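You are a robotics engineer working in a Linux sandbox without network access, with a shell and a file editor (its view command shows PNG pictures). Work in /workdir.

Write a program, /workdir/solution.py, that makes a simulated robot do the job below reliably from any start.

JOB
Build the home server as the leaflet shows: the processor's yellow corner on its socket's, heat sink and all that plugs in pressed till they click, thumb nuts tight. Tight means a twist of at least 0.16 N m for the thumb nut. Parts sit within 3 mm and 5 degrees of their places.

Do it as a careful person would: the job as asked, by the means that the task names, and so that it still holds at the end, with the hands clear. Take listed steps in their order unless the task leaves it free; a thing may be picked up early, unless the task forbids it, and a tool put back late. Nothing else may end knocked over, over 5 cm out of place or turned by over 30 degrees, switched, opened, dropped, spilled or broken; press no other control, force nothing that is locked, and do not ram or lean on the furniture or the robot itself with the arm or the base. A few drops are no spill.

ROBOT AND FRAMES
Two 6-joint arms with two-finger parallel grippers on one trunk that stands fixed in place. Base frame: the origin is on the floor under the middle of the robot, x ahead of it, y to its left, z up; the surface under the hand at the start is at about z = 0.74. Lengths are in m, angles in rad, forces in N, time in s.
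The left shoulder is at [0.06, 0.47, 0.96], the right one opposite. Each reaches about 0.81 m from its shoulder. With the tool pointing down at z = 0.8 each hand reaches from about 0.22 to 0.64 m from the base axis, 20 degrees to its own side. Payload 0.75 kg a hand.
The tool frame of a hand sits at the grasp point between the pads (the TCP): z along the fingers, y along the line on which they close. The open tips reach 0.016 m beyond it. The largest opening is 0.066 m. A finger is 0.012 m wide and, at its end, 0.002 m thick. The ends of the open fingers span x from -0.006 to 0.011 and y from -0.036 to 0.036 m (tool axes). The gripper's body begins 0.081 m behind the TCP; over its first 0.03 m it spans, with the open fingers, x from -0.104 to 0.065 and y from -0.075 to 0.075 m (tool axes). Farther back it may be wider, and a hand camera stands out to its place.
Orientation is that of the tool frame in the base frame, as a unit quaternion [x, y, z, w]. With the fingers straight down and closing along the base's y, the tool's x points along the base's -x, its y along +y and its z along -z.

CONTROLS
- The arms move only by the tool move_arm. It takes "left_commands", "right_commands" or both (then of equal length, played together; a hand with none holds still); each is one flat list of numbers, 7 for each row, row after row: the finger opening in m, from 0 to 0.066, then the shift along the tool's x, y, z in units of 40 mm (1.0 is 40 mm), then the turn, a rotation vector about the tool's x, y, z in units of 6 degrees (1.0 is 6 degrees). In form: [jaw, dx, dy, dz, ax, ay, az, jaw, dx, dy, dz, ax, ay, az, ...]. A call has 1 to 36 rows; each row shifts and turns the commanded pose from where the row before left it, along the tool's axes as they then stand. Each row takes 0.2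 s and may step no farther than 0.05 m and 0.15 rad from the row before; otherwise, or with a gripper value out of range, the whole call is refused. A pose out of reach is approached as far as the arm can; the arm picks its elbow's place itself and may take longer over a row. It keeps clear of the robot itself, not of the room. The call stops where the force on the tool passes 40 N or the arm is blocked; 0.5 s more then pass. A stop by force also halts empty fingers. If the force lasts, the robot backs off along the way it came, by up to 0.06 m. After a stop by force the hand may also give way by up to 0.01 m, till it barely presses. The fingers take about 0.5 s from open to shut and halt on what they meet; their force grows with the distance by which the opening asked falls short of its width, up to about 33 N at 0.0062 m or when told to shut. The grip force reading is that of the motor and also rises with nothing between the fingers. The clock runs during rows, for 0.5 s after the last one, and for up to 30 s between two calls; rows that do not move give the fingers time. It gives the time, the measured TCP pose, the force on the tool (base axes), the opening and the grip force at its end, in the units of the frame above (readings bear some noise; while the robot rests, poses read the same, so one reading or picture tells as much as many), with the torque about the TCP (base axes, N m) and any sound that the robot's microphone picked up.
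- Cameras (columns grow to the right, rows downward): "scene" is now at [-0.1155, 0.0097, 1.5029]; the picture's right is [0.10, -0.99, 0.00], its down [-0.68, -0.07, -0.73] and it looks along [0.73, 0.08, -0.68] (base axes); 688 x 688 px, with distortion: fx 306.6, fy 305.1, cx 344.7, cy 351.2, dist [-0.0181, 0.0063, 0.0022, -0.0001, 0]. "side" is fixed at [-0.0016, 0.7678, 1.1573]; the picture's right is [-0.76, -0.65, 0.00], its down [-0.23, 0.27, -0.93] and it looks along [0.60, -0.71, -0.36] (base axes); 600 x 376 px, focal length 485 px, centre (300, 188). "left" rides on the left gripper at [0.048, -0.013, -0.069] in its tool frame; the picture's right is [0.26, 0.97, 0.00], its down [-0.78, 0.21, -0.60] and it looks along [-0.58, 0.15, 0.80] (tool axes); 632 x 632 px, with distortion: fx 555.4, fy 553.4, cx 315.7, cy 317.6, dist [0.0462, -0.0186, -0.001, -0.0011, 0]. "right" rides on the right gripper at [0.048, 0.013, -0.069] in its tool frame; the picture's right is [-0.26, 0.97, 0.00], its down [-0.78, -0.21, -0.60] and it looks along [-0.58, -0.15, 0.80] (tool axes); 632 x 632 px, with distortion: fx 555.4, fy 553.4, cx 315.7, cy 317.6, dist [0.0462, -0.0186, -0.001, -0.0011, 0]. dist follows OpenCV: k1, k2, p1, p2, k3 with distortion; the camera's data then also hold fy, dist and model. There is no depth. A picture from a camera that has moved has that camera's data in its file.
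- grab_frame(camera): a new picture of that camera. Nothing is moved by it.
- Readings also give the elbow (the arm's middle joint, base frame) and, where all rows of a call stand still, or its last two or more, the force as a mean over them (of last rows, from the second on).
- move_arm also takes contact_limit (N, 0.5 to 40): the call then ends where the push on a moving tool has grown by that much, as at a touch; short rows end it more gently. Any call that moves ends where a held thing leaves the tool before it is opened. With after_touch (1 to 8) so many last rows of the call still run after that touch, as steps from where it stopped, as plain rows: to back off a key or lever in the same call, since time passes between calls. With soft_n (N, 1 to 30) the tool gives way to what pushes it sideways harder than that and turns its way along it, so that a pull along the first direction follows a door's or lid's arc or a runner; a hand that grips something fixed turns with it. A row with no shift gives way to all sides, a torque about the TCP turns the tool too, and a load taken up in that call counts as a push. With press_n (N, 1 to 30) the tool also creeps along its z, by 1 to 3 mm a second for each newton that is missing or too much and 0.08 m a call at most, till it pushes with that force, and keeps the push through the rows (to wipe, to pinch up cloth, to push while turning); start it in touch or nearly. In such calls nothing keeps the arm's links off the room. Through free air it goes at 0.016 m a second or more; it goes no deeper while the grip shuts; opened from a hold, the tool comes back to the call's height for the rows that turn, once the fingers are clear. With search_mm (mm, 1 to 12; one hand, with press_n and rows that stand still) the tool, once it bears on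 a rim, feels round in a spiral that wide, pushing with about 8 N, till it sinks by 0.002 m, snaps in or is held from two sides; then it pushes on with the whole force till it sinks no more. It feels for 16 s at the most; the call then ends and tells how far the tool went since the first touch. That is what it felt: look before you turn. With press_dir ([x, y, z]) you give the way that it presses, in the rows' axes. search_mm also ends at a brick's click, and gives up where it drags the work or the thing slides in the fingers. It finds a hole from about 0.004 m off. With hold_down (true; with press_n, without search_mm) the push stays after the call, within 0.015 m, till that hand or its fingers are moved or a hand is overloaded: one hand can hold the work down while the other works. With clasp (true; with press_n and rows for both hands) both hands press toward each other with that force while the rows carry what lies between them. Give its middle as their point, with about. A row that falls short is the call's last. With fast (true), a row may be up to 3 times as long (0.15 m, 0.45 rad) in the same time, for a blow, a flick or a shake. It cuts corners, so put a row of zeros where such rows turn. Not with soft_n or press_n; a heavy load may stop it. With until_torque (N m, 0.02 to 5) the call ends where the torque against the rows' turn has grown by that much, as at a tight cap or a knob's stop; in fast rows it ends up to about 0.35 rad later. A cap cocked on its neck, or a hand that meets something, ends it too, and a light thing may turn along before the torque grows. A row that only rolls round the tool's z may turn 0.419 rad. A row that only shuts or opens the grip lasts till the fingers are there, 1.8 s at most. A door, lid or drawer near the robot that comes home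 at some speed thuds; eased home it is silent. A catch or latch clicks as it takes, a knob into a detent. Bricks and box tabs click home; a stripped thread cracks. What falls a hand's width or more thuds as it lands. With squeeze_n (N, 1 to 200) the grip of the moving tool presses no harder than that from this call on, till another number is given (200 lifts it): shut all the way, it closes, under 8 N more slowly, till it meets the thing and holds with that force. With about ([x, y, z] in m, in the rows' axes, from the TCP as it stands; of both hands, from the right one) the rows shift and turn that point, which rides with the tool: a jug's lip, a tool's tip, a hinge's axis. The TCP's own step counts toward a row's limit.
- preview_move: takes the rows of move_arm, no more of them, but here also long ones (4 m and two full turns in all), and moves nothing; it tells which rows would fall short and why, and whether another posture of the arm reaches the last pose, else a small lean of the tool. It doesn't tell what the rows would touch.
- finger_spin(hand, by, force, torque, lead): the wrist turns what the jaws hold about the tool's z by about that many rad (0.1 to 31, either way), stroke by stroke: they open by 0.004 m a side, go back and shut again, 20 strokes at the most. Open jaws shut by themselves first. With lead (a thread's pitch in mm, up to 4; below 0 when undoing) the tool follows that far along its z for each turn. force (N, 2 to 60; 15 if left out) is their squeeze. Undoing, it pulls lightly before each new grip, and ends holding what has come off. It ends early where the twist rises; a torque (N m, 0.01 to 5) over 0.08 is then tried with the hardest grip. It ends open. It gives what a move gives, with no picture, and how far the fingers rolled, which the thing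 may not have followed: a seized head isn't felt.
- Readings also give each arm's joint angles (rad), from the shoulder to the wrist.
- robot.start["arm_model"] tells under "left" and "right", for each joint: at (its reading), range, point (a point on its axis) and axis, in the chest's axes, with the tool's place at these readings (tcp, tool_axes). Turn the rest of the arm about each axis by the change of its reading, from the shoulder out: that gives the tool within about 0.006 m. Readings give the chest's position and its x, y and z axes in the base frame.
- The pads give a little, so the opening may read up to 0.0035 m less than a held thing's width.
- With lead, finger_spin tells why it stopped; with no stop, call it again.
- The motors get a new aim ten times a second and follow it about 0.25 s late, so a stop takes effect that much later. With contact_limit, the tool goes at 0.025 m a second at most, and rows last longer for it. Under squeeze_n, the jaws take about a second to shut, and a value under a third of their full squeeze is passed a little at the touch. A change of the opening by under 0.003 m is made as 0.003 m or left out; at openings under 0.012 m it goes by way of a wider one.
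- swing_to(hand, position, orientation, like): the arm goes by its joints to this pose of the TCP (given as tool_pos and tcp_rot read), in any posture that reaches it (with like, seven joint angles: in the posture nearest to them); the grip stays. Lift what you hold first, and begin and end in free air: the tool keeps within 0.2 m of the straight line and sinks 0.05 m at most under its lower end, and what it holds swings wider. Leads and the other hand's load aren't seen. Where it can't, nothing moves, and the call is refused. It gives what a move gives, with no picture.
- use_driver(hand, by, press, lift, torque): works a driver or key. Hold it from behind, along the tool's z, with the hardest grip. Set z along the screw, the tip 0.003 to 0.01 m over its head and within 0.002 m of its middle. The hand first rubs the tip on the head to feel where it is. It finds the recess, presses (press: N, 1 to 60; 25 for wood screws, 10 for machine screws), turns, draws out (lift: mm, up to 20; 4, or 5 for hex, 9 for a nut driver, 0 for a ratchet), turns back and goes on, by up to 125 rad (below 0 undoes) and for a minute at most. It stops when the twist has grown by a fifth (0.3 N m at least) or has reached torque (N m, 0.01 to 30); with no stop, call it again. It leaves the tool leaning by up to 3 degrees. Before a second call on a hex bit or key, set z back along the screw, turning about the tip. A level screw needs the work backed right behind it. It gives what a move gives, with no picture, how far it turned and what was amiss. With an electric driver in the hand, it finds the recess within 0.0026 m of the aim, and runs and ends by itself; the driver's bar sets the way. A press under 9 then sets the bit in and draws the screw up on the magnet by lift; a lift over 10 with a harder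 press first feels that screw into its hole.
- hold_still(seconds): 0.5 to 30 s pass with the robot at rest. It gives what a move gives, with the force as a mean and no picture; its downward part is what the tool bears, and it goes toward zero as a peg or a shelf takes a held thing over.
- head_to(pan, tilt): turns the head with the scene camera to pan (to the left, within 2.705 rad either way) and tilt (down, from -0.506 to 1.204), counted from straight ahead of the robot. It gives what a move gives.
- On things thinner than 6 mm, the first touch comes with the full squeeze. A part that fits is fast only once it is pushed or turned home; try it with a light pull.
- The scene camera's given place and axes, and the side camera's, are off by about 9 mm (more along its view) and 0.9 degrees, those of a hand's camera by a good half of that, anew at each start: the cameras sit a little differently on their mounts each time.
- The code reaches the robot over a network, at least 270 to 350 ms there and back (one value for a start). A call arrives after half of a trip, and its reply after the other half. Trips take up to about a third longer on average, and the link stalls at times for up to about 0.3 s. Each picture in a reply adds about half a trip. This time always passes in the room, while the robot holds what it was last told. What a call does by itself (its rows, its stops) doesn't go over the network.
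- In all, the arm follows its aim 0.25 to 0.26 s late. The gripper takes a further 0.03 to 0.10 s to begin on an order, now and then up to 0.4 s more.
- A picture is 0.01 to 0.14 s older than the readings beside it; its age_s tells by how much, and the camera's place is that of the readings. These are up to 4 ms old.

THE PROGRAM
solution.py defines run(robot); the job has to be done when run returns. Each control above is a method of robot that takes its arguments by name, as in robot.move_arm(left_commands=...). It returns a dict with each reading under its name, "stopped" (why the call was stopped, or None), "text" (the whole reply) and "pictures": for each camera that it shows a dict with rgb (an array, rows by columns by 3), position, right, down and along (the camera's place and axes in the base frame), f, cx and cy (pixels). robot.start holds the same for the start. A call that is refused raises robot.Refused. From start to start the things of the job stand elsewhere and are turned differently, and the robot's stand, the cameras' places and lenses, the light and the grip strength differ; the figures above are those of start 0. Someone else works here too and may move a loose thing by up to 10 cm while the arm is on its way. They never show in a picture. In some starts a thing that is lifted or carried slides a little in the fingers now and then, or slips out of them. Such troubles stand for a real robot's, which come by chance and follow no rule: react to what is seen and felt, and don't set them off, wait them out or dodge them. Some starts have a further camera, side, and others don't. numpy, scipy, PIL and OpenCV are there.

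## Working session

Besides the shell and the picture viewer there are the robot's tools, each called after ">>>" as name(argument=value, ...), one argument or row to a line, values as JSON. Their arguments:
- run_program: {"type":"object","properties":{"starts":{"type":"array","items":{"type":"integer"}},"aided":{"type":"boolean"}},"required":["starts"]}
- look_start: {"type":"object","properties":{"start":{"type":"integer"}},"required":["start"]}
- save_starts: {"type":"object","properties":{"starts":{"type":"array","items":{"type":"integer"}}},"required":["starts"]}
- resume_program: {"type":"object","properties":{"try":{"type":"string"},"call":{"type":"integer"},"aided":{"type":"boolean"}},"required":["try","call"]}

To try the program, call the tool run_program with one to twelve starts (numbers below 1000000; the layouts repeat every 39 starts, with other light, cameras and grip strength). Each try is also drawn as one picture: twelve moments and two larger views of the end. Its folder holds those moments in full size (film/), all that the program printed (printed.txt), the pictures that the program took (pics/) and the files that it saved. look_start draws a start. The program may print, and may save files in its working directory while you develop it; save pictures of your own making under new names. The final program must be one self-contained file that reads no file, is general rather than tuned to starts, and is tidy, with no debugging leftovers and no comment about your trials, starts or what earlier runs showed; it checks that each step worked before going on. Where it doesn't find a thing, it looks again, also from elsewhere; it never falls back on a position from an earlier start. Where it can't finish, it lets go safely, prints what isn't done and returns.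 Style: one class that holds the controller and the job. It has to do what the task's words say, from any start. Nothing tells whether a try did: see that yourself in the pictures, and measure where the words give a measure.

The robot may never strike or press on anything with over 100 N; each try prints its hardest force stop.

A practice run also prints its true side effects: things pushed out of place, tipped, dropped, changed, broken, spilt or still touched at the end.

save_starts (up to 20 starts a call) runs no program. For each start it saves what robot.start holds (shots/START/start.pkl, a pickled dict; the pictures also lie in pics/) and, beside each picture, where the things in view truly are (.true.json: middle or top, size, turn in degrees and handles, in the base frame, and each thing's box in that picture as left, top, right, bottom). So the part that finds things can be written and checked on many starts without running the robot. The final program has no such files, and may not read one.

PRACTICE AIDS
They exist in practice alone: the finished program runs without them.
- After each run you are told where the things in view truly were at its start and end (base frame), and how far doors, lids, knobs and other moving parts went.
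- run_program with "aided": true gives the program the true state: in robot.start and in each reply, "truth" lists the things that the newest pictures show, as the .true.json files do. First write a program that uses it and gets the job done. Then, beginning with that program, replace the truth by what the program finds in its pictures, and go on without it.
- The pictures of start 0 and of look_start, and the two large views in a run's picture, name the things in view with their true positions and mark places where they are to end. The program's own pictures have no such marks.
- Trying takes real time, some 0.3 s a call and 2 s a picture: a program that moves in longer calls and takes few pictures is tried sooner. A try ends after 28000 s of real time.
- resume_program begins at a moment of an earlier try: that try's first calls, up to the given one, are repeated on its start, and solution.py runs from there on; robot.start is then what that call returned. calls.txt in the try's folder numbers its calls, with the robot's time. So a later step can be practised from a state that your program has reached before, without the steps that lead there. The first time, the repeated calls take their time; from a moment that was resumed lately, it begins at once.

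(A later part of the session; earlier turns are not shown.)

```bash
cd /workdir && wc -l src/*.py && cat src/10_geom.py src/20_arm.py
```

```text
   113 src/10_geom.py
    73 src/20_arm.py
   269 src/30_models.py
   320 src/40_vision.py
   523 src/50_class.py
   272 src/55_stage.py
   328 src/60_parts.py
   233 src/70_job.py
  2131 total
"""Builds the home server: finds the parts by matching edge models to the pictures, and fits them one by one."""
import itertools

import cv2
import numpy as np
from scipy.spatial.transform import Rotation

MM = 0.001
DEG = np.pi / 180
UNITS = np.array([MM] * 3 + [DEG] * 3)
UP = np.array([0.0, 0.0, 1.0])
DOWN = np.diag([-1.0, 1.0, -1.0])
TABLE_Z = 0.74
SIDES = ("left", "right")


# ---------------------------------------------------------------- poses

def spin(vector):
    return cv2.Rodrigues(np.asarray(vector, float))[0]


def rot(axis, angle):
    return spin(np.eye(3)["xyz".index(axis)] * angle)


def rotvec(matrix):
    return Rotation.from_matrix(matrix).as_rotvec()


def frame(place=(0, 0, 0), axes=None):
    pose = np.eye(4)
    pose[:3, 3] = place
    if axes is not None:
        pose[:3, :3] = axes
    return pose


def twist(six):
    return frame(six[:3], spin(six[3:]))


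def untwist(pose):
    return np.r_[pose[:3, 3], rotvec(pose[:3, :3])]


def inv(pose):
    return frame(-pose[:3, :3].T @ pose[:3, 3], pose[:3, :3].T)


def adjoint(pose):
    """Takes a small twist from the frame that pose describes to the frame that pose is given in."""
    axes = pose[:3, :3]
    return np.block([[axes, np.cross(pose[:3, 3], axes.T).T], [np.zeros((3, 3)), axes]])


def carry(pose, points):
    return np.asarray(points, float) @ pose[:3, :3].T + pose[:3, 3]


def shifted(pose, by):
    return frame(pose[:3, 3] + by, pose[:3, :3])


def raised(pose, by):
    return shifted(pose, UP * by)


def apart(goal, pose):
    """The shift and turn (base axes) that lead from pose to goal."""
    return np.r_[goal[:3, 3] - pose[:3, 3], rotvec(goal[:3, :3] @ pose[:3, :3].T)]


def between(start, end, share):
    step = apart(end, start) * share
    return frame(start[:3, 3] + step[:3], spin(step[3:]) @ start[:3, :3])


def yaw_of(pose):
    return np.arctan2(pose[1, 0], pose[0, 0])


def lying(x, y, yaw, z=TABLE_Z):
    return frame((x, y, z), rot("z", yaw))


def spot(place):
    """An unturned pose from a place in mm."""
    return frame(np.array(place) * MM)


def wrap(angle, period=2 * np.pi):
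    return (angle + period / 2) % period - period / 2


def norm(vector):
    return float(np.linalg.norm(vector))


def other(side):
    return SIDES[1 - SIDES.index(side)]


def spread_of(sigmas):
    """The covariance of a twist from its six standard errors in mm and degrees."""
    return np.diag((np.array(sigmas, float) * UNITS) ** 2)


def doubt_in(pose, doubt):
    """Takes the covariance of a twist into the frame that pose describes."""
    return adjoint(inv(pose)) @ doubt @ adjoint(inv(pose)).T


# ---------------------------------------------------------------- the arms' geometry

JOINTS = [0, 1, 3, 4, 5, 6]
STRAIGHTEST_ELBOW = 0.48
FLATTEST_WRIST = 0.3


def links_of(chain, angles):
    """The pose of the link after each joint, counted from where it is at the angles "at"."""
    link, links = np.eye(4), []
    for point, axis, angle in zip(chain["point"], chain["axis"], angles - chain["at"]):
        turn = spin(axis * angle)
        link = link @ frame(point - turn @ point, turn)
        links.append(link)
    return links


def chain_of(model, chest):
    """An arm's six axes and its tool in the base frame, with the wrist's three joints at zero."""
    axes = np.array(model["axis"])[JOINTS]
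    chain = {"at": np.array(model["at"])[JOINTS], "point": np.array(model["point"])[JOINTS] + chest,
             "axis": axes / np.linalg.norm(axes, axis=1)[:, None]}
    tool = frame(np.array(model["tcp"]) + chest, Rotation.from_matrix(np.array(model["tool_axes"]).T).as_matrix())
    at = np.r_[chain["at"][:3], 0, 0, 0]
    links = links_of(chain, at)
    limits = np.array(model["range"])[JOINTS] + [0.07, -0.07]
    limits[2, 0], limits[3], limits[4, 0] = STRAIGHTEST_ELBOW, (-2.0, 2.0), FLATTEST_WRIST
    return {"at": at, "limits": limits, "tool": links[-1] @ tool,
            "point": np.array([carry(link, point) for link, point in zip(links, chain["point"])]),
            "axis": np.array([link[:3, :3] @ axis for link, axis in zip(links, chain["axis"])])}


def forward(chain, angles):
    return links_of(chain, angles)[-1] @ chain["tool"]


def jacobian(chain, angles):
    """The tool's shift and turn (base axes) with each joint."""
    links = np.array(links_of(chain, angles))
    axes = np.einsum("jab,jb->ja", links[:, :3, :3], chain["axis"])
    points = np.einsum("jab,jb->ja", links[:, :3, :3], chain["point"]) + links[:, :3, 3]
    return np.r_[np.cross(axes, (links[-1] @ chain["tool"])[:3, 3] - points).T, axes.T]


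def inverse(chain, goal):
    """The joint angles (elbow up, wrist bent down) that put the tool at goal, or None if it is out of reach."""
    shoulder, elbow, wrist = chain["point"][[1, 2, 4]]
    ahead = np.cross(chain["axis"][1], UP)
    upper, lower = (complex(link @ ahead, link[2]) for link in (elbow - shoulder, wrist - elbow))
    aim = carry(goal @ inv(chain["tool"]), wrist) - shoulder
    span = complex(np.hypot(aim[0], aim[1]), aim[2])
    bend = (abs(upper) ** 2 + abs(span) ** 2 - abs(lower) ** 2) / (2 * abs(upper) * abs(span))
    if abs(bend) >= 1:
        return None
    new_upper = span / abs(span) * abs(upper) * np.exp(1j * np.arccos(bend))
    swing = wrap(np.arctan2(aim[1], aim[0]) - np.arctan2(ahead[1], ahead[0]))
    lean, dip = np.angle(upper / new_upper), np.angle(lower / (span - new_upper))
    roll, pitch = chain["axis"][3], chain["axis"][4]
    basis = np.c_[roll, pitch, np.cross(roll, pitch)]
    forearm = rot("z", swing) @ spin(chain["axis"][1] * dip)
    rest = basis.T @ forearm.T @ goal[:3, :3] @ chain["tool"][:3, :3].T @ basis
    angles = chain["at"] + [swing * chain["axis"][0, 2], lean, dip - lean, np.arctan2(rest[1, 0], -rest[2, 0]),
                            np.arccos(np.clip(rest[0, 0], -1, 1)), np.arctan2(rest[0, 1], rest[0, 2])]
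    inside = (angles > chain["limits"][:, 0]).all() and (angles < chain["limits"][:, 1]).all()
    return angles if inside else None


def ease_of(chain, angles):
    """From 0 for a posture at a joint's limit to 1 for one that is well inside them all."""
    room = np.minimum(angles - chain["limits"][:, 0], chain["limits"][:, 1] - angles)
    return float(np.clip(room / [0.2, 0.2, 0.45, 0.8, 0.35, 0.2], 0, 1).min())
```

```bash
cd /workdir && cat src/30_models.py src/50_class.py
```

```text
# ---------------------------------------------------------------- the things' shapes (mm; X right, Y away, Z up)

TABLE, WOOD, HOLDER = (135, 150, 155), (190, 165, 115), (170, 145, 100)
BLACK, GREY, GOLD, COPPER = (42, 44, 46), (75, 75, 80), (190, 150, 50), (195, 120, 60)
BRASS, BORE = (205, 160, 35), (60, 38, 10)
SHINY = (np.nan,) * 3  # may show in any colour
GLASS = (0.7, 0.76, 0.82)  # lets this share of the colour behind it through
SIGNS = (-1, 1)
POSTS = {"far left": (-102, 82), "near left": (-102, -82), "far right": (102, 82), "near right": (102, -82)}
SOCKET = (-52, -40)
YELLOW_CORNER = np.array([-14, -14, 4]) * MM


def block(x, y, z, colour, trust=1.0, is_round=False):
    return {"low": np.array([min(x), min(y), min(z)], float), "high": np.array([max(x), max(y), max(z)], float),
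            "colour": colour, "trust": trust, "round": is_round, "shade": 0.62}


def slab(x, y, half_x, half_y, z, colour, trust=1.0):
    return block((x - half_x, x + half_x), (y - half_y, y + half_y), z, colour, trust)


def rod(x, y, radius, z, colour, trust=1.0):
    return block((x - radius, x + radius), (y - radius, y + radius), z, colour, trust, True)


def moved(blocks, by):
    return [{**b, "low": b["low"] + by, "high": b["high"] + by} for b in blocks]


def guides(x, y, half_x, half_y, depth, wall, z, colour, trust=1.0):
    """The two U-shaped guides that take a card's ends."""
    blocks = []
    for end in SIGNS:
        outer = y + end * half_y
        blocks.append(block((x - half_x, x + half_x), (outer, outer - end * wall), z, colour, trust))
        blocks += [block((x + s * half_x, x + s * (half_x - wall)), (outer, outer - end * depth), z, colour, trust)
                   for s in SIGNS]
    return blocks


def card(thick, long, tall, tongue, colour, tray, slot, mouth):
    half = long / 2
    blocks = [slab(0, 0, thick / 2, half, (5.8, tall), colour), block((-0.9, 0.9), tongue, (0, 5.8), GOLD, 0.4),
              block((-thick / 2 - 0.1, thick / 2 + 0.1), (-half - 0.1, 8.5 - half), (tall - 8.5, tall + 0.1), GREY)]
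    return {"kind": "card", "blocks": blocks, "size": (thick, long, tall), "on": "parts tray",
            "home": (*tray, 5), "seat": (*slot, 16.5), "mouth": mouth, "entry": mouth - 21.5}


def tube(post, across):
    return {"kind": "tube", "size": (14, 14, 118), "on": "cover tray", "home": (across, 108, 4),
            "blocks": [rod(0, 0, 7.1, (1, 118), (60, 60, 62)), rod(0, 0, 7.1, (0, 1), (60, 60, 62), 3),
                       rod(0, 0, 3.4, (117, 118.05), (10, 10, 10))],
            "seat": (*POSTS[post], 8), "entry": 132}


def nut(post, tray):
    return {"kind": "nut", "size": (24, 24, 14), "on": "parts tray", "home": (*tray, 4),
            "blocks": [{**rod(0, 0, 12.25, (4.2, 14), BRASS), "shade": np.nan},
                       {**rod(0, 0, 6.7, (0, 4.2), BRASS, 2), "shade": 1},
                       rod(0, 0, 3.3, (13, 14.05), BORE), rod(0, 0, 3, (-0.05, 1), BORE, 3)],
            "seat": (*POSTS[post], 130), "entry": 10}


PARTS = {
    "processor": {
        "kind": "processor", "size": (36, 36, 4), "on": "parts tray", "home": (85, 5, 16), "seat": (*SOCKET, 21),
        "entry": 3, "blocks": [slab(0, 0, 18, 18, (0, 4), (182, 187, 192))]},
    "heat sink": {
        "kind": "heat sink", "size": (50, 50, 30), "on": "parts tray", "home": (-70, -95, 4), "seat": (*SOCKET, 26),
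        "entry": 11,
        "blocks": [slab(0, 0, 25, 25, (0, 5), (60, 36, 18)), slab(0, 0, 38, 7, (0, 4), COPPER, 2),
                   *(rod(s * 32, 0, 2.8, (3, 4.05), (70, 70, 45), 2) for s in SIGNS),
                   *({**slab(3.5 * k, 0, 0.5, 25, (5, 30), COPPER, 1 if abs(k) == 7 else 0.15), "shade": 0.3}
                     for k in range(-7, 8))]},
    "first memory module": card(5, 68, 35, (-29, 29), (110, 70, 150), (-95, 5), (8, -40), 32),
    "second memory module": card(5, 68, 35, (-29, 29), (110, 70, 150), (-55, 5), (35, -40), 32),
    "controller card": card(5, 62, 65, (-26, -4), (205, 208, 200), (25, 5), (72, 41), 36),
    "network card": card(5, 62, 60, (-26, -4), (55, 140, 140), (-15, 5), (64, -40), 36),
    "boot stick": {
        "kind": "stick", "size": (8, 18, 41), "on": "parts tray", "home": (85, 100, 4.5), "seat": (-76, 41, 16.5),
        "entry": 7.5,
        "blocks": [slab(0, 0, 3.9, 8.9, (8, 41), (215, 120, 55)), slab(0, 0, 1.5, 4.3, (0, 8), SHINY, 0.4)]},
    "grey drive": card(7, 70, 105, (-29, 4), (165, 168, 172), (-55, 100), (39, 41), 52),
    "blue drive": card(7, 70, 105, (-29, 4), (70, 100, 185), (25, 100), (11, 41), 52),
    "yellow drive": card(7, 70, 105, (-29, 4), (215, 185, 55), (-95, 100), (-17, 41), 52),
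    "red drive": card(7, 70, 105, (-29, 4), (190, 70, 70), (-15, 100), (-45, 41), 52),
    **{f"{post} spacer tube": tube(post, across) for post, across in zip(POSTS, (-90, 30, -30, 90))},
    "clear cover": {
        "kind": "cover", "size": (230, 190, 26), "on": "cover tray", "home": (0, -40, 18), "seat": (0, 0, 126),
        "entry": 14,
        "blocks": [slab(0, 0, 115, 95, (3.7, 4), GLASS), slab(0, 0, 34, 6.4, (4, 26), SHINY, 2),
                   *(rod(x, y, 3.9, (3, 4.05), SHINY) for x, y in POSTS.values())]},
    **{f"{post} thumb nut": nut(post, tray) for post, tray in (("far right", (85, -115)), ("near right", (85, -60)),
                                                               ("near left", (25, -115)), ("far left", (25, -60)))},
}
TRAYS = ("parts tray", "cover tray")
CARDS = [part for part in PARTS.values() if part["kind"] == "card"]


def chassis_blocks():
    x, y = SOCKET
    blocks = [slab(0, 0, 115, 95, (0, 8), GREY), slab(0, 0, 93, 83, (14, 16.1), (60, 135, 90)),
              slab(x, y, 21.5, 21.5, (16, 21), GREY), slab(-76, 41, 4.6, 7.6, (16, 24.2), SHINY, 0.5)]
    blocks += [rod(*post, 2.9, (8, 140), SHINY, 0.6) for post in POSTS.values()]
    blocks += [rod(x + s * 32, y, 2, (16, 37), SHINY, 0.5) for s in SIGNS]
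    for s, t in itertools.product(SIGNS, SIGNS):
        blocks += [block((x + s * 21.5, x + s * a), (y + t * 21.5, y + t * b), (21, 24), GREY)
                   for a, b in ((19.4, 11), (11, 19.4))]
    for part in CARDS:
        (thick, long, _), (x, y, _) = part["size"], part["seat"]
        blocks += guides(x, y, thick / 2 + 3.3, long / 2 + 3.35, 7, 2, (16, part["mouth"]), BLACK)
        blocks.append(slab(x, y, thick / 2 + 0.3, long / 2 + 1, (16, 22), BLACK))
    return blocks


def tray_blocks():
    return [slab(0, 0, 128, 148, (0, 4), WOOD, 0),
            *(slab(s * 128.25, 0, 1.75, 144, (0, 12), WOOD, 0.5) for s in SIGNS),
            *(slab(0, s * 148.25, 124, 1.75, (0, 12), WOOD, 0.5) for s in SIGNS)]


def holder_blocks():
    blocks = [slab(85, 5, 14, 14, (4, 16), HOLDER, 0.2), slab(85, 100, 7, 11, (4, 12), HOLDER, 0.2)]
    for part in CARDS:
        (thick, long, _), (x, y, _) = part["size"], part["home"]
        blocks += guides(x, y, thick / 2 + 5, long / 2 + 5, 10, 4.6, (4, 23.7), HOLDER, 0.5)
    return blocks


def rack_blocks():
    rails = [slab(0, -40 + s * 50, 100, 5, (4, 18), WOOD, 0.3) for s in SIGNS]
    return rails + [rod(*part["home"][:2], 2.7, (4, 37), WOOD, 0) for part in PARTS.values() if part["kind"] == "tube"]


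SHAPES = {"chassis": chassis_blocks(), "parts tray": tray_blocks() + holder_blocks(),
          "cover tray": tray_blocks() + rack_blocks(),
          **{name: part["blocks"] for name, part in PARTS.items()}}

STAND = [block((100, 190), (-400, 400), (780, 835), GREY)]

# A finger's sections, from the tip back: z, x from, x to, and how far its two faces lie outside the opening.
FINGER = np.array([(16, -0.2, 7.8, 0, 1.8), (-36, -26, 18.5, 4, 24), (-42, -28, 24, 4.5, 25),
                   (-47, -29, 27, 5, 25), (-52, -29, 28, 5.5, 25), (-57, -25, 24, 6, 25)])


def hand_blocks(side, gap):
    """The gripper, its two cameras and the wrist in the tool's frame, with the fingers gap (m) apart."""
    blocks = [block((-29, 23), (-75, 75), (-75, -96), GREY, 0), block((-35, 33), (-75, 75), (-96, -101), GREY, 0),
              slab(44, -16 if side == "left" else 16, 23, 17, (-70, -95), GREY, 0),
              block((-108, -30), (-22, 22), (-96, -136), GREY, 0), slab(-3, 0, 33, 30, (-101, -230), GREY, 0)]
    for front, back in itertools.pairwise((16, 11, 5, -3, -12, -24, -40, -75)):
        low, high, _, thick = (np.interp(-max(back, -52), -FINGER[:, 0], column) for column in FINGER[:, 1:].T)
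        blocks += [block((low, high), (s * gap / MM / 2, s * (gap / MM / 2 + thick)), (front, back), GREY, 0)
                   for s in SIGNS]
    return blocks


def bounds(blocks):
    return np.array([b["low"] for b in blocks]) * MM, np.array([b["high"] for b in blocks]) * MM


def skin(blocks, spacing=6.0):
    """Points on the blocks' sides and tops."""
    points = []
    for b in blocks:
        counts = np.maximum(np.ceil((b["high"] - b["low"]) / spacing).astype(int), 1) + 1
        share = np.stack(np.meshgrid(*(np.linspace(0, 1, n) for n in counts)), -1).reshape(-1, 3)
        share = share[(share[:, :2] % 1 == 0).any(1) | (share[:, 2] == 1)]
        if b["round"]:
            away = share[:, :2] - 0.5
            share[:, :2] = 0.5 + away * np.minimum(1, 0.5 / np.maximum(np.linalg.norm(away, axis=1), 1e-6))[:, None]
        points.append(b["low"] + share * (b["high"] - b["low"]))
    points = np.concatenate(points)
    return points[np.unique(np.round(points / 2), axis=0, return_index=True)[1]] * MM


def room_around(boxes, pose, points, far=0.03):
    """How far (up to far) the points are from the boxes and the boxes' corners from the table; negative inside."""
    low, high = boxes
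    lowest = pose[2, 3] + np.minimum(low * pose[2, :3], high * pose[2, :3]).sum(1).min()
    near = carry(inv(pose), points[points[:, 2] > lowest - far]).astype(np.float32)
    near = near[((near > low.min(0) - far) & (near < high.max(0) + far)).all(1)][:, None]
    if not len(near):
        return min(far, lowest - TABLE_Z)
    outside = np.maximum(low.astype(np.float32) - near, near - high.astype(np.float32))
    distance = np.sqrt((np.maximum(outside, 0) ** 2).sum(2)) + np.minimum(outside.max(2), 0)
    return min(far, lowest - TABLE_Z, float(distance.min()))


def grip_at(point, heading, tilt):
    """The tool's pose with the middle of its tips' ends at point (mm), leaning by tilt towards heading (degrees)."""
    axes = rot("z", heading * DEG) @ rot("y", -tilt * DEG) @ DOWN
    return frame((np.array(point, float) - axes @ (3, 0, 16)) * MM, axes)


def grips_of(name, at_home):
    """The ways to hold a part: the tool's pose in its frame, the width between the pads, and a cost.

    At home the processor lies on a pedestal, which lets the fingertips reach past its underside.
    Away from home a nut may lie any way up, and if need be it is held at any slant."""
    kind, (across, long, tall) = PARTS[name]["kind"], PARTS[name]["size"]
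    grips = []
    if kind == "card":
        depth = 17 if tall < 40 else 22
        for heading, tilt, along in itertools.product((90, -90), range(0, 41, 8), (-12, -6, 0, 6, 12)):
            ahead = along + np.sign(heading) * depth / 2 * np.tan(tilt * DEG)
            grips.append((grip_at((0, ahead, tall - depth), heading, tilt), across, tilt / 60 + abs(along) / 50))
    elif kind == "tube":
        grips = [(grip_at((13 * np.sin(tilt * DEG), 0, tall - 26 + tilt / 8), 0, tilt), across, tilt / 120)
                 for tilt in range(0, 61, 6)]
    elif kind == "cover":
        grips = [(grip_at((8 * np.tan(tilt * DEG), 0, 8), 0, tilt), 12.8, tilt / 60) for tilt in range(0, 37, 6)]
    elif kind == "nut":
        grips = [(frame((0, 0, 0.019), DOWN), across, 0)]
        grips += [(grip_at((tilt / 10, 0, 3 + tilt / 14), 0, tilt), across, 0.7 + tilt / 40) for tilt in (8, 16)]
        grips += [(spot((0, 0, 9.1)) @ frame(axes=rot("y", tilt * DEG)) @ grip_at((0, 0, -depth), 0, 0), across, 3)
                  for tilt in range(-170, 181, 10) for depth in [5.5 if abs(tilt) < 135 else 2] if not at_home]
    else:
        low = {"processor": 0.5 - 3.5 * at_home, "heat sink": 12, "stick": 24}[kind]
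        for heading, tilt in itertools.product((0, 90, 180, 270), range(0, 25, 6)):
            width = across if heading % 180 else long
            grips.append((grip_at((0, 0, low + 4 * np.sin(tilt * DEG)), heading, tilt), width, tilt / 60))
    return [(pose, width * MM, cost) for pose, width, cost in grips]


def handles_of(name):
    """The ways to hold the chassis by a post, or a tray by its outer rim, so as to slide it; each with a cost."""
    grips = []
    if name != "chassis":
        outward, stances = -1 if name == "parts tray" else 1, ((0, 0), (10, 0), (15, 0), (30, 0), (0, 20))
        for along, heading, (tilt, lean) in itertools.product(range(-80, 101, 5), (90, -90), stances):
            rim = frame(np.array([outward * 128.25, along, 6 + lean / 40]) * MM, rot("y", outward * lean * DEG))
            grips.append((rim @ grip_at((0, 0, 4 * np.sin(tilt * DEG)), heading, tilt),
                          abs(along - 10) / 70 + tilt / 90 + lean / 10))
        return grips
    for (x, y), heading, tilt in itertools.product(POSTS.values(), range(0, 360, 20), (0, 25, 40, 55)):
        ahead = rot("z", heading * DEG)[:, 0] * (9 * np.sin(tilt * DEG) + 2 * (tilt > 0))
        grips.append((grip_at(ahead + (x, y, 58 - tilt / 4), heading, tilt), abs(tilt - 25) / 100))
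    return grips


def inner_rim(tray, sign):
    """How far (y) a tray reaches towards the middle from the left (sign 1) or the right (sign -1)."""
    return sign * (sign * carry(tray, [(s * 0.13, t * 0.15, 0) for s in SIGNS for t in SIGNS])[:, 1]).min()


def kind_of(name):
    return PARTS[name]["kind"] if name in PARTS else name


def hand_for(name):
    """The hand that fits a part: the one beside its tray or, for a nut, beside its post."""
    on_right = PARTS[name]["seat"][0] > 0 if kind_of(name) == "nut" else PARTS[name]["on"] == "cover tray"
    return SIDES[on_right]


def nut_lying(heading, tilt):
    """The pose of a nut that lies with its disc over the origin, tilted from upright towards heading (degrees)."""
    height = {0: 9.1, 180: 4.9}.get(tilt, 12.1) * MM
    return frame(height * UP, rot("z", heading * DEG) @ rot("y", tilt * DEG)) @ spot((0, 0, -9.1))


def turns_of(name):
    """The turns about its upright axis that leave a part the same."""
    count = {"tube": 24, "nut": 12, "cover": 2}.get(kind_of(name), 1)
    return [frame(axes=rot("z", 2 * np.pi * k / count)) for k in range(count)]


# ---------------------------------------------------------------- the controller and the job

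STIFFNESS = np.array([43.0, 265.0, 227.0, 78.0, 37.0, 10.4])
SAG = np.array([0.0, -0.012, -0.006, 0.0, -0.008, 0.0])
SLACK = np.array([0.008, 0.022, 0.016, 0.004, 0.0, 0.008])
STICKY = np.array([True] * 3 + [False] * 3)
LIFTING = np.array([False, True, True, False, False, False])
FICKLE = np.array([0.002, 0.004, 0.004])
STEADY = np.array([0.0006, 0.0008, 0.001, 0.002, 0.002, 0.002])
OPEN, NUT_OPENING = 0.066, 0.037
PINCH = np.array([0.003, 0, 0.008])
< truncated lines 281-542 >
....tool_read(side)[:3, 3]
        return self.angles[side] + rates.T @ np.linalg.solve(rates @ rates.T + 0.04 ** 2 * np.eye(3), miss)

    def note(self, reply):
        for side in SIDES:
            self.angles[side] = np.array(reply[f"{side}_joint angles"])[JOINTS]
            self.angles[side] = self.refined(side, np.array(reply[f"{side}_tool_pos"]))
            self.gap[side] = reply[f"{side}_finger_gap"]
            self.force[side] = np.array(reply[f"{side}_force"])

    def call(self, control, **arguments):
        before = dict(self.angles)
        reply = getattr(self.robot, control)(**arguments)
        self.note(reply)
        self.heard += str(reply.get("heard") or "")
        for side in SIDES:
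            travel = norm(self.angles[side] - before[side])
            self.believe(f"{side} play", np.zeros(6), np.eye(6) * 0.0006 ** 2)
            self.loosen(f"{side} joints", np.eye(6) * min(travel, 1.0) * 0.0003 ** 2)
        return reply

    def solve(self, side, pose):
        """The readings at which the tool truly is at pose, or None."""
        angles = inverse(self.chain[side], pose)
        return None if angles is None else angles - self.value[f"{side} joints"]

    def play(self, aims, step=0.035, still=1, **options):
        """Leads the arms' commands through lists of joint angles, in rows of at most step (m)."""
        tracks = {side: [self.aim[side]] for side in aims}
        for stage in zip(*aims.values()):
            count = 1
            for side, aim in zip(aims, stage):
                span = tracks[side][-1] + np.linspace(0, 1, 4)[:, None] * (aim - tracks[side][-1])
                moves = [apart(b, a) for a, b in itertools.pairwise(forward(self.chain[side], q) for q in span)]
                longest = max(max(norm(move[:3]) / step, norm(move[3:]) / min(0.125, 6 * step)) for move in moves)
                count = max(count, int(3 * longest) + 1)
            for side, aim in zip(aims, stage):
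                tracks[side] += list(np.linspace(tracks[side][-1], aim, count + 1)[1:])
        rows = {}
        for side, track in tracks.items():
            track += track[-1:] * still
            poses = [forward(self.chain[side], angles) for angles in track]
            rows[side] = [np.r_[self.jaw[side], untwist(inv(a) @ b) / ([0.04] * 3 + [6 * DEG] * 3)]
                          for a, b in itertools.pairwise(poses)]
        total = len(rows[side])
        for first in range(0, total, 36):
            reply = self.call("move_arm", **options, **{f"{side}_commands": np.ravel(part[first:first + 36]).tolist()
                                                        for side, part in rows.items()})
            for side, track in tracks.items():
                self.aim[side] = track[min(first + 36, total)]
                if reply["stopped"]:
                    self.aim[side] = self.angles[side]
            if reply["stopped"]:
                break
        return reply

    def lead(self, side, angles):
        """By how much the commands must run ahead of the joints; the shoulder rubs more as the arm reaches out."""
        reach = norm((forward(self.chain[side], angles)[:3, 3] - self.chain[side]["point"][1])[:2])
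        return self.trend[side] * self.slack[side] / 2 * [1, 0.25 + reach / 0.6, 1, 1, 1, 1]

    def aims_for(self, side, postures):
        """Commands that bring the joints to these readings in turn, in spite of their friction."""
        aims, last = [], np.where(STICKY, self.angles[side], self.asked[side])
        for posture in postures:
            moving = np.abs(posture - last) > STEADY
            self.trend[side] = np.where(moving, np.sign(posture - last), self.trend[side])
            last = np.where(moving | ~STICKY, posture, last)
            aims.append(last + self.sag[side] + self.lead(side, last))
        self.asked[side] = last
        return aims

    def drive(self, side, path, free=True, **options):
        """Moves an arm through a list of readings; a move that is to be free of any touch teaches sag and friction."""
        before, trend = self.angles[side], self.trend[side]
        stopped = self.play({side: self.aims_for(side, path)}, **options)["stopped"]
        if free and stopped:
            raise Trouble(f"the {side} hand was stopped on its way")
        if free:
            near = norm(self.asked[side] - before) < 0.15
            beyond = (self.angles[side] - self.asked[side]) * self.trend[side]
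            turned = near & STICKY & (trend * self.trend[side] < 0)
            self.slack[side] = np.clip(self.slack[side] - 0.6 * turned * beyond, 0, 2.2 * SLACK)
            sag = self.aim[side] - self.angles[side] - self.lead(side, self.angles[side])
            sag = self.sag[side] + np.where(STICKY, 1, 0.4 if near else 0.8) * (sag - self.sag[side])
            self.sag[side] = np.clip(sag, -0.1, 0.1)

    def learn_friction(self, side):
        """Rocks the big joints to and fro in free air."""
        posture = self.angles[side]
        for way in (1, -1, 1, -1):
            self.drive(side, [posture - way * 0.012 * STICKY], still=2)

    def straight(self, side, goal, start=None):
        """The readings along a straight line to goal, or None."""
        start = self.where(side) if start is None else start
        count = int(max(norm(apart(goal, start)[:3]) / 0.012, norm(apart(goal, start)[3:]) / 0.1)) + 1
        path = [self.solve(side, between(start, goal, k / count)) for k in range(1, count + 1)]
        return None if any(angles is None for angles in path) else path

    def glide(self, side, goal, step=0.015, **options):
        path = self.straight(side, goal)
        if path is None:
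            raise Trouble(f"the {side} hand cannot reach that far")
        self.drive(side, path, step=step, **options)

    def posture_for(self, side, goal, point, height=1.0 * MM, lean=0.9 * DEG, caution=1.0):
        """Readings that put a point of the tool at its place in the pose goal, sparing the joints that stick."""
        scale = np.array([0.5 * MM, 0.5 * MM, height, lean, lean, 0.5 * DEG])
        tool = self.where(side)
        miss = apart(goal @ frame(point), tool @ frame(point)) / scale
        rates = adjoint(frame(-tool[:3, :3] @ point)) @ jacobian(self.chain[side], self.true_angles(side))
        rates /= scale[:, None]
        options = []
        for big in itertools.product((0, 1), repeat=3):
            used = rates * np.r_[big, 1, 1, 1]
            step = np.linalg.solve(used.T @ used + 30 * np.eye(6), used.T @ miss)
            risk = caution * FICKLE * big * np.where(step[:3] * self.trend[side][:3] > 0, 0.35, 1)
            options.append((norm(miss - rates @ step) ** 2 + ((rates[:, :3] * risk) ** 2).sum(), step))
        step = min(options, key=lambda option: option[0])[1]
        room = self.angles[side][2] - STRAIGHTEST_ELBOW + 0.06
        return self.angles[side] + step * min(1, 0.3 / max(norm(step), 1e-6), max(room, 0) / -min(step[2], -1e-6))

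    def settle(self, side, goal, point=(0, 0, 0), within=1.0 * MM, height=1.5 * MM, lean=1.3 * DEG):
        """Brings a point of the tool to its place in the pose goal, in free air; tells whether it got near."""
        for caution in (1, 1, 0.4, 0.4, 0.4, None):
            miss = apart(goal @ frame(point), self.where(side) @ frame(point))
            if caution is None or (norm(miss[:2]) < within and abs(miss[2]) < height and norm(miss[3:]) < lean):
                return norm(miss[:2]) < 0.004 and abs(miss[2]) < 0.006
            self.drive(side, [self.posture_for(side, goal, point, height, caution=caution)], step=0.012, still=2)

    def strain(self, side, point, force):
        """By how much the commands must lead the joints for a point of the tool to push with this force."""
        rates = jacobian(self.chain[side], self.true_angles(side))
        return rates.T @ np.r_[force, np.cross(self.where(side)[:3, :3] @ point, force)] / STIFFNESS

    def bear(self, side, goal, point, forces, guided=False, **options):
        """Leads the tool to goal and has its point push with each force in turn, by winding up the joints."""
        aim = self.aims_for(side, [self.posture_for(side, goal, point, *(2 * MM, 0.2 * DEG)[:2 * guided])])[0]
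        aims = [aim + self.strain(side, point, force) for force in forces]
        return self.play({side: aims}, **{"step": 0.012, "still": 2, **options})

    def relax(self, side, lean=0.0):
        """Takes the load off a hand where it is, but for a lean (N) downward."""
        self.trend[side], self.asked[side] = np.zeros(6), self.angles[side]
        self.play({side: [self.angles[side] + self.sag[side] + self.strain(side, np.zeros(3), -lean * UP)]}, step=0.02)

    def set_jaw(self, side, opening, **options):
        self.jaw[side] = float(np.clip(opening, 0, OPEN))
        return self.call("move_arm", **{f"{side}_commands": [self.jaw[side], 0, 0, 0, 0, 0, 0]}, **options)

    def clearance(self, side, points, gap=None):
        """A function that gives the room round the hand and what it holds, at a pose of the tool."""
        hand = bounds(hand_blocks(side, max(self.gap[side], self.jaw[side]) if gap is None else gap))
        load = self.held[side]
        if load is None:
            return lambda pose: room_around(hand, pose, points)
        boxes, grasp = bounds(SHAPES[load]), self.value[load]
        return lambda pose: min(room_around(hand, pose, points), room_around(boxes, pose @ grasp, points))

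    def in_way_of(self, side):
        """Points on all that a hand must keep clear of: the things, the other hand and its load."""
        blocks, load = hand_blocks(other(side), max(self.gap[other(side)], 0.02)), self.held[other(side)]
        clouds = [self.obstacles(), carry(self.where(other(side)), skin(blocks, 15))]
        return np.concatenate(clouds + ([carry(self.where(load), skin(SHAPES[load]))] if load else []))

    def lifted(self, side, pose, height, retreat=0.0):
        """Readings that raise the tool from pose to height, drawn towards its shoulder as need be, then by retreat."""
        inward = self.chain[side]["point"][1] - pose[:3, 3]
        inward *= [1, 1, 0] / np.hypot(*inward[:2])
        path, drawn = [], 0.0
        for rise in np.arange(height - pose[2, 3], 0, -0.015)[::-1]:
            while drawn < 0.2:
                angles = self.solve(side, shifted(pose, UP * rise + inward * drawn))
                if angles is not None:
                    path.append(angles)
                    break
                drawn += 0.002
        back = self.solve(side, shifted(pose, UP * max(height - pose[2, 3], 0) + inward * (drawn + retreat)))
        return path + [back] if retreat and back is not None else path

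    def lift(self, side, by, step=0.015, start=None):
        start = self.where(side) if start is None else start
        self.drive(side, self.lifted(side, start, start[2, 3] + by), step=step)

    def route(self, side, goal, end):
        """The lowest clear way to a pose and its readings, end: how much it cuts into the margins, and its readings."""
        room, start = self.clearance(side, self.in_way_of(side)), self.where(side)
        ends = [(room(pose) - 0.003, pose) for pose in (start, goal)]
        routes = []
        heights = (0, *np.arange(min(start[2, 3], goal[2, 3]) + 0.03, TABLE_Z + 0.4, 0.03))
        for retreat, height in itertools.product((0, 0.12), heights):
            if retreat and min(risk for risk, _ in routes) < 0.3:
                break
            up, down = self.lifted(side, start, height, retreat), self.lifted(side, goal, height, retreat)[::-1]
            route = up + up[-1:] + down[:1] + down + [end]
            worst = 0.0
            for a, b in itertools.pairwise([self.angles[side], *route]):
                count = int(np.abs((b - a) * [1, 1, 1, 0.5, 0.5, 0.25]).max() / 0.025) + 2
                for angles in np.linspace(a, b, count)[1:]:
                    pose = forward(self.chain[side], angles + self.value[f"{side} joints"])
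                    wanted = min(0.028, *(least + 0.4 * norm(apart(pose, near) * [1, 1, 0, 0.1, 0.1, 0.1])
                                          for least, near in ends))
                    worst = max(worst, (wanted - room(pose)) / max(wanted, 0.01))
            routes.append((worst + 0.002 * len(routes), route))
            if worst < 0.1:
                break
        return min(routes, key=lambda option: option[0])

    def travel(self, side, goal, end=None, detour=True):
        """Takes the tool to a pose (or its readings, end) in free air, over or round whatever stands in between."""
        end = self.solve(side, goal) if end is None else end
        if end is None:
            raise Trouble(f"the {side} hand cannot reach that far")
        if np.abs(end - self.angles[side]).max() < 0.02 and abs(self.gap[side] - self.jaw[side]) < 0.003:
            return
        risk, route = self.route(side, goal, end)
        if risk > 0.5 and detour:
            self.park(side)
            risk, route = self.route(side, goal, end)
        if risk > 0.85:
            raise Trouble(f"the {side} hand has no clear way")
        last = route[-2] if len(route) > 1 else self.angles[side]
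        route.insert(-1, end + (last - end) * min(1, 0.03 / max(norm(last - end), 1e-6)))
        self.drive(side, route, step=0.025 if self.held[side] else 0.04, still=2)

    def park(self, side, aside=0.36):
        self.travel(side, frame((0.36, aside if side == "left" else -aside, TABLE_Z + 0.31), DOWN), detour=False)

    def view_of(self, side, target, distance, heading, tilt):
        """The tool's pose at which its camera has target in the clear upper part of its picture."""
        axes = rot("z", heading) @ rot("y", -tilt) @ DOWN
        eye = self.value[f"{side} camera"]
        return frame(target - axes @ carry(eye, np.array([0, -0.28, 0.96]) * distance), axes)

    def vantage(self, side, target, distance, heading=None, tilt=0.0, weight=2.0):
        """Takes a hand to where its camera sees target, as nearly as asked; weight ranks the tilt over the heading."""
        away = target - self.chain[side]["point"][1]
        heading = np.arctan2(away[1], away[0]) if heading is None else heading
        room = self.clearance(side, self.in_way_of(side), None if self.held[side] else OPEN)
        ways = itertools.product(np.arange(-180, 180, 15) * DEG, np.arange(-10, 51, 10) * DEG, (1, 1.2, 1.45))
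        for turn, lean, farther in sorted(ways, key=lambda w: abs(w[0]) + weight * abs(w[1] - tilt) + 2 * w[2]):
            pose = self.view_of(side, target, distance * farther, heading + turn, lean)
            angles = self.solve(side, pose)
            if angles is not None and ease_of(self.chain[side], angles) > 0.15 and room(pose) >= 0.03:
                if not self.held[side] and room(self.where(side)) > 0.01:
                    self.jaw[side] = OPEN
                self.travel(side, pose)
                return True
        return False
```

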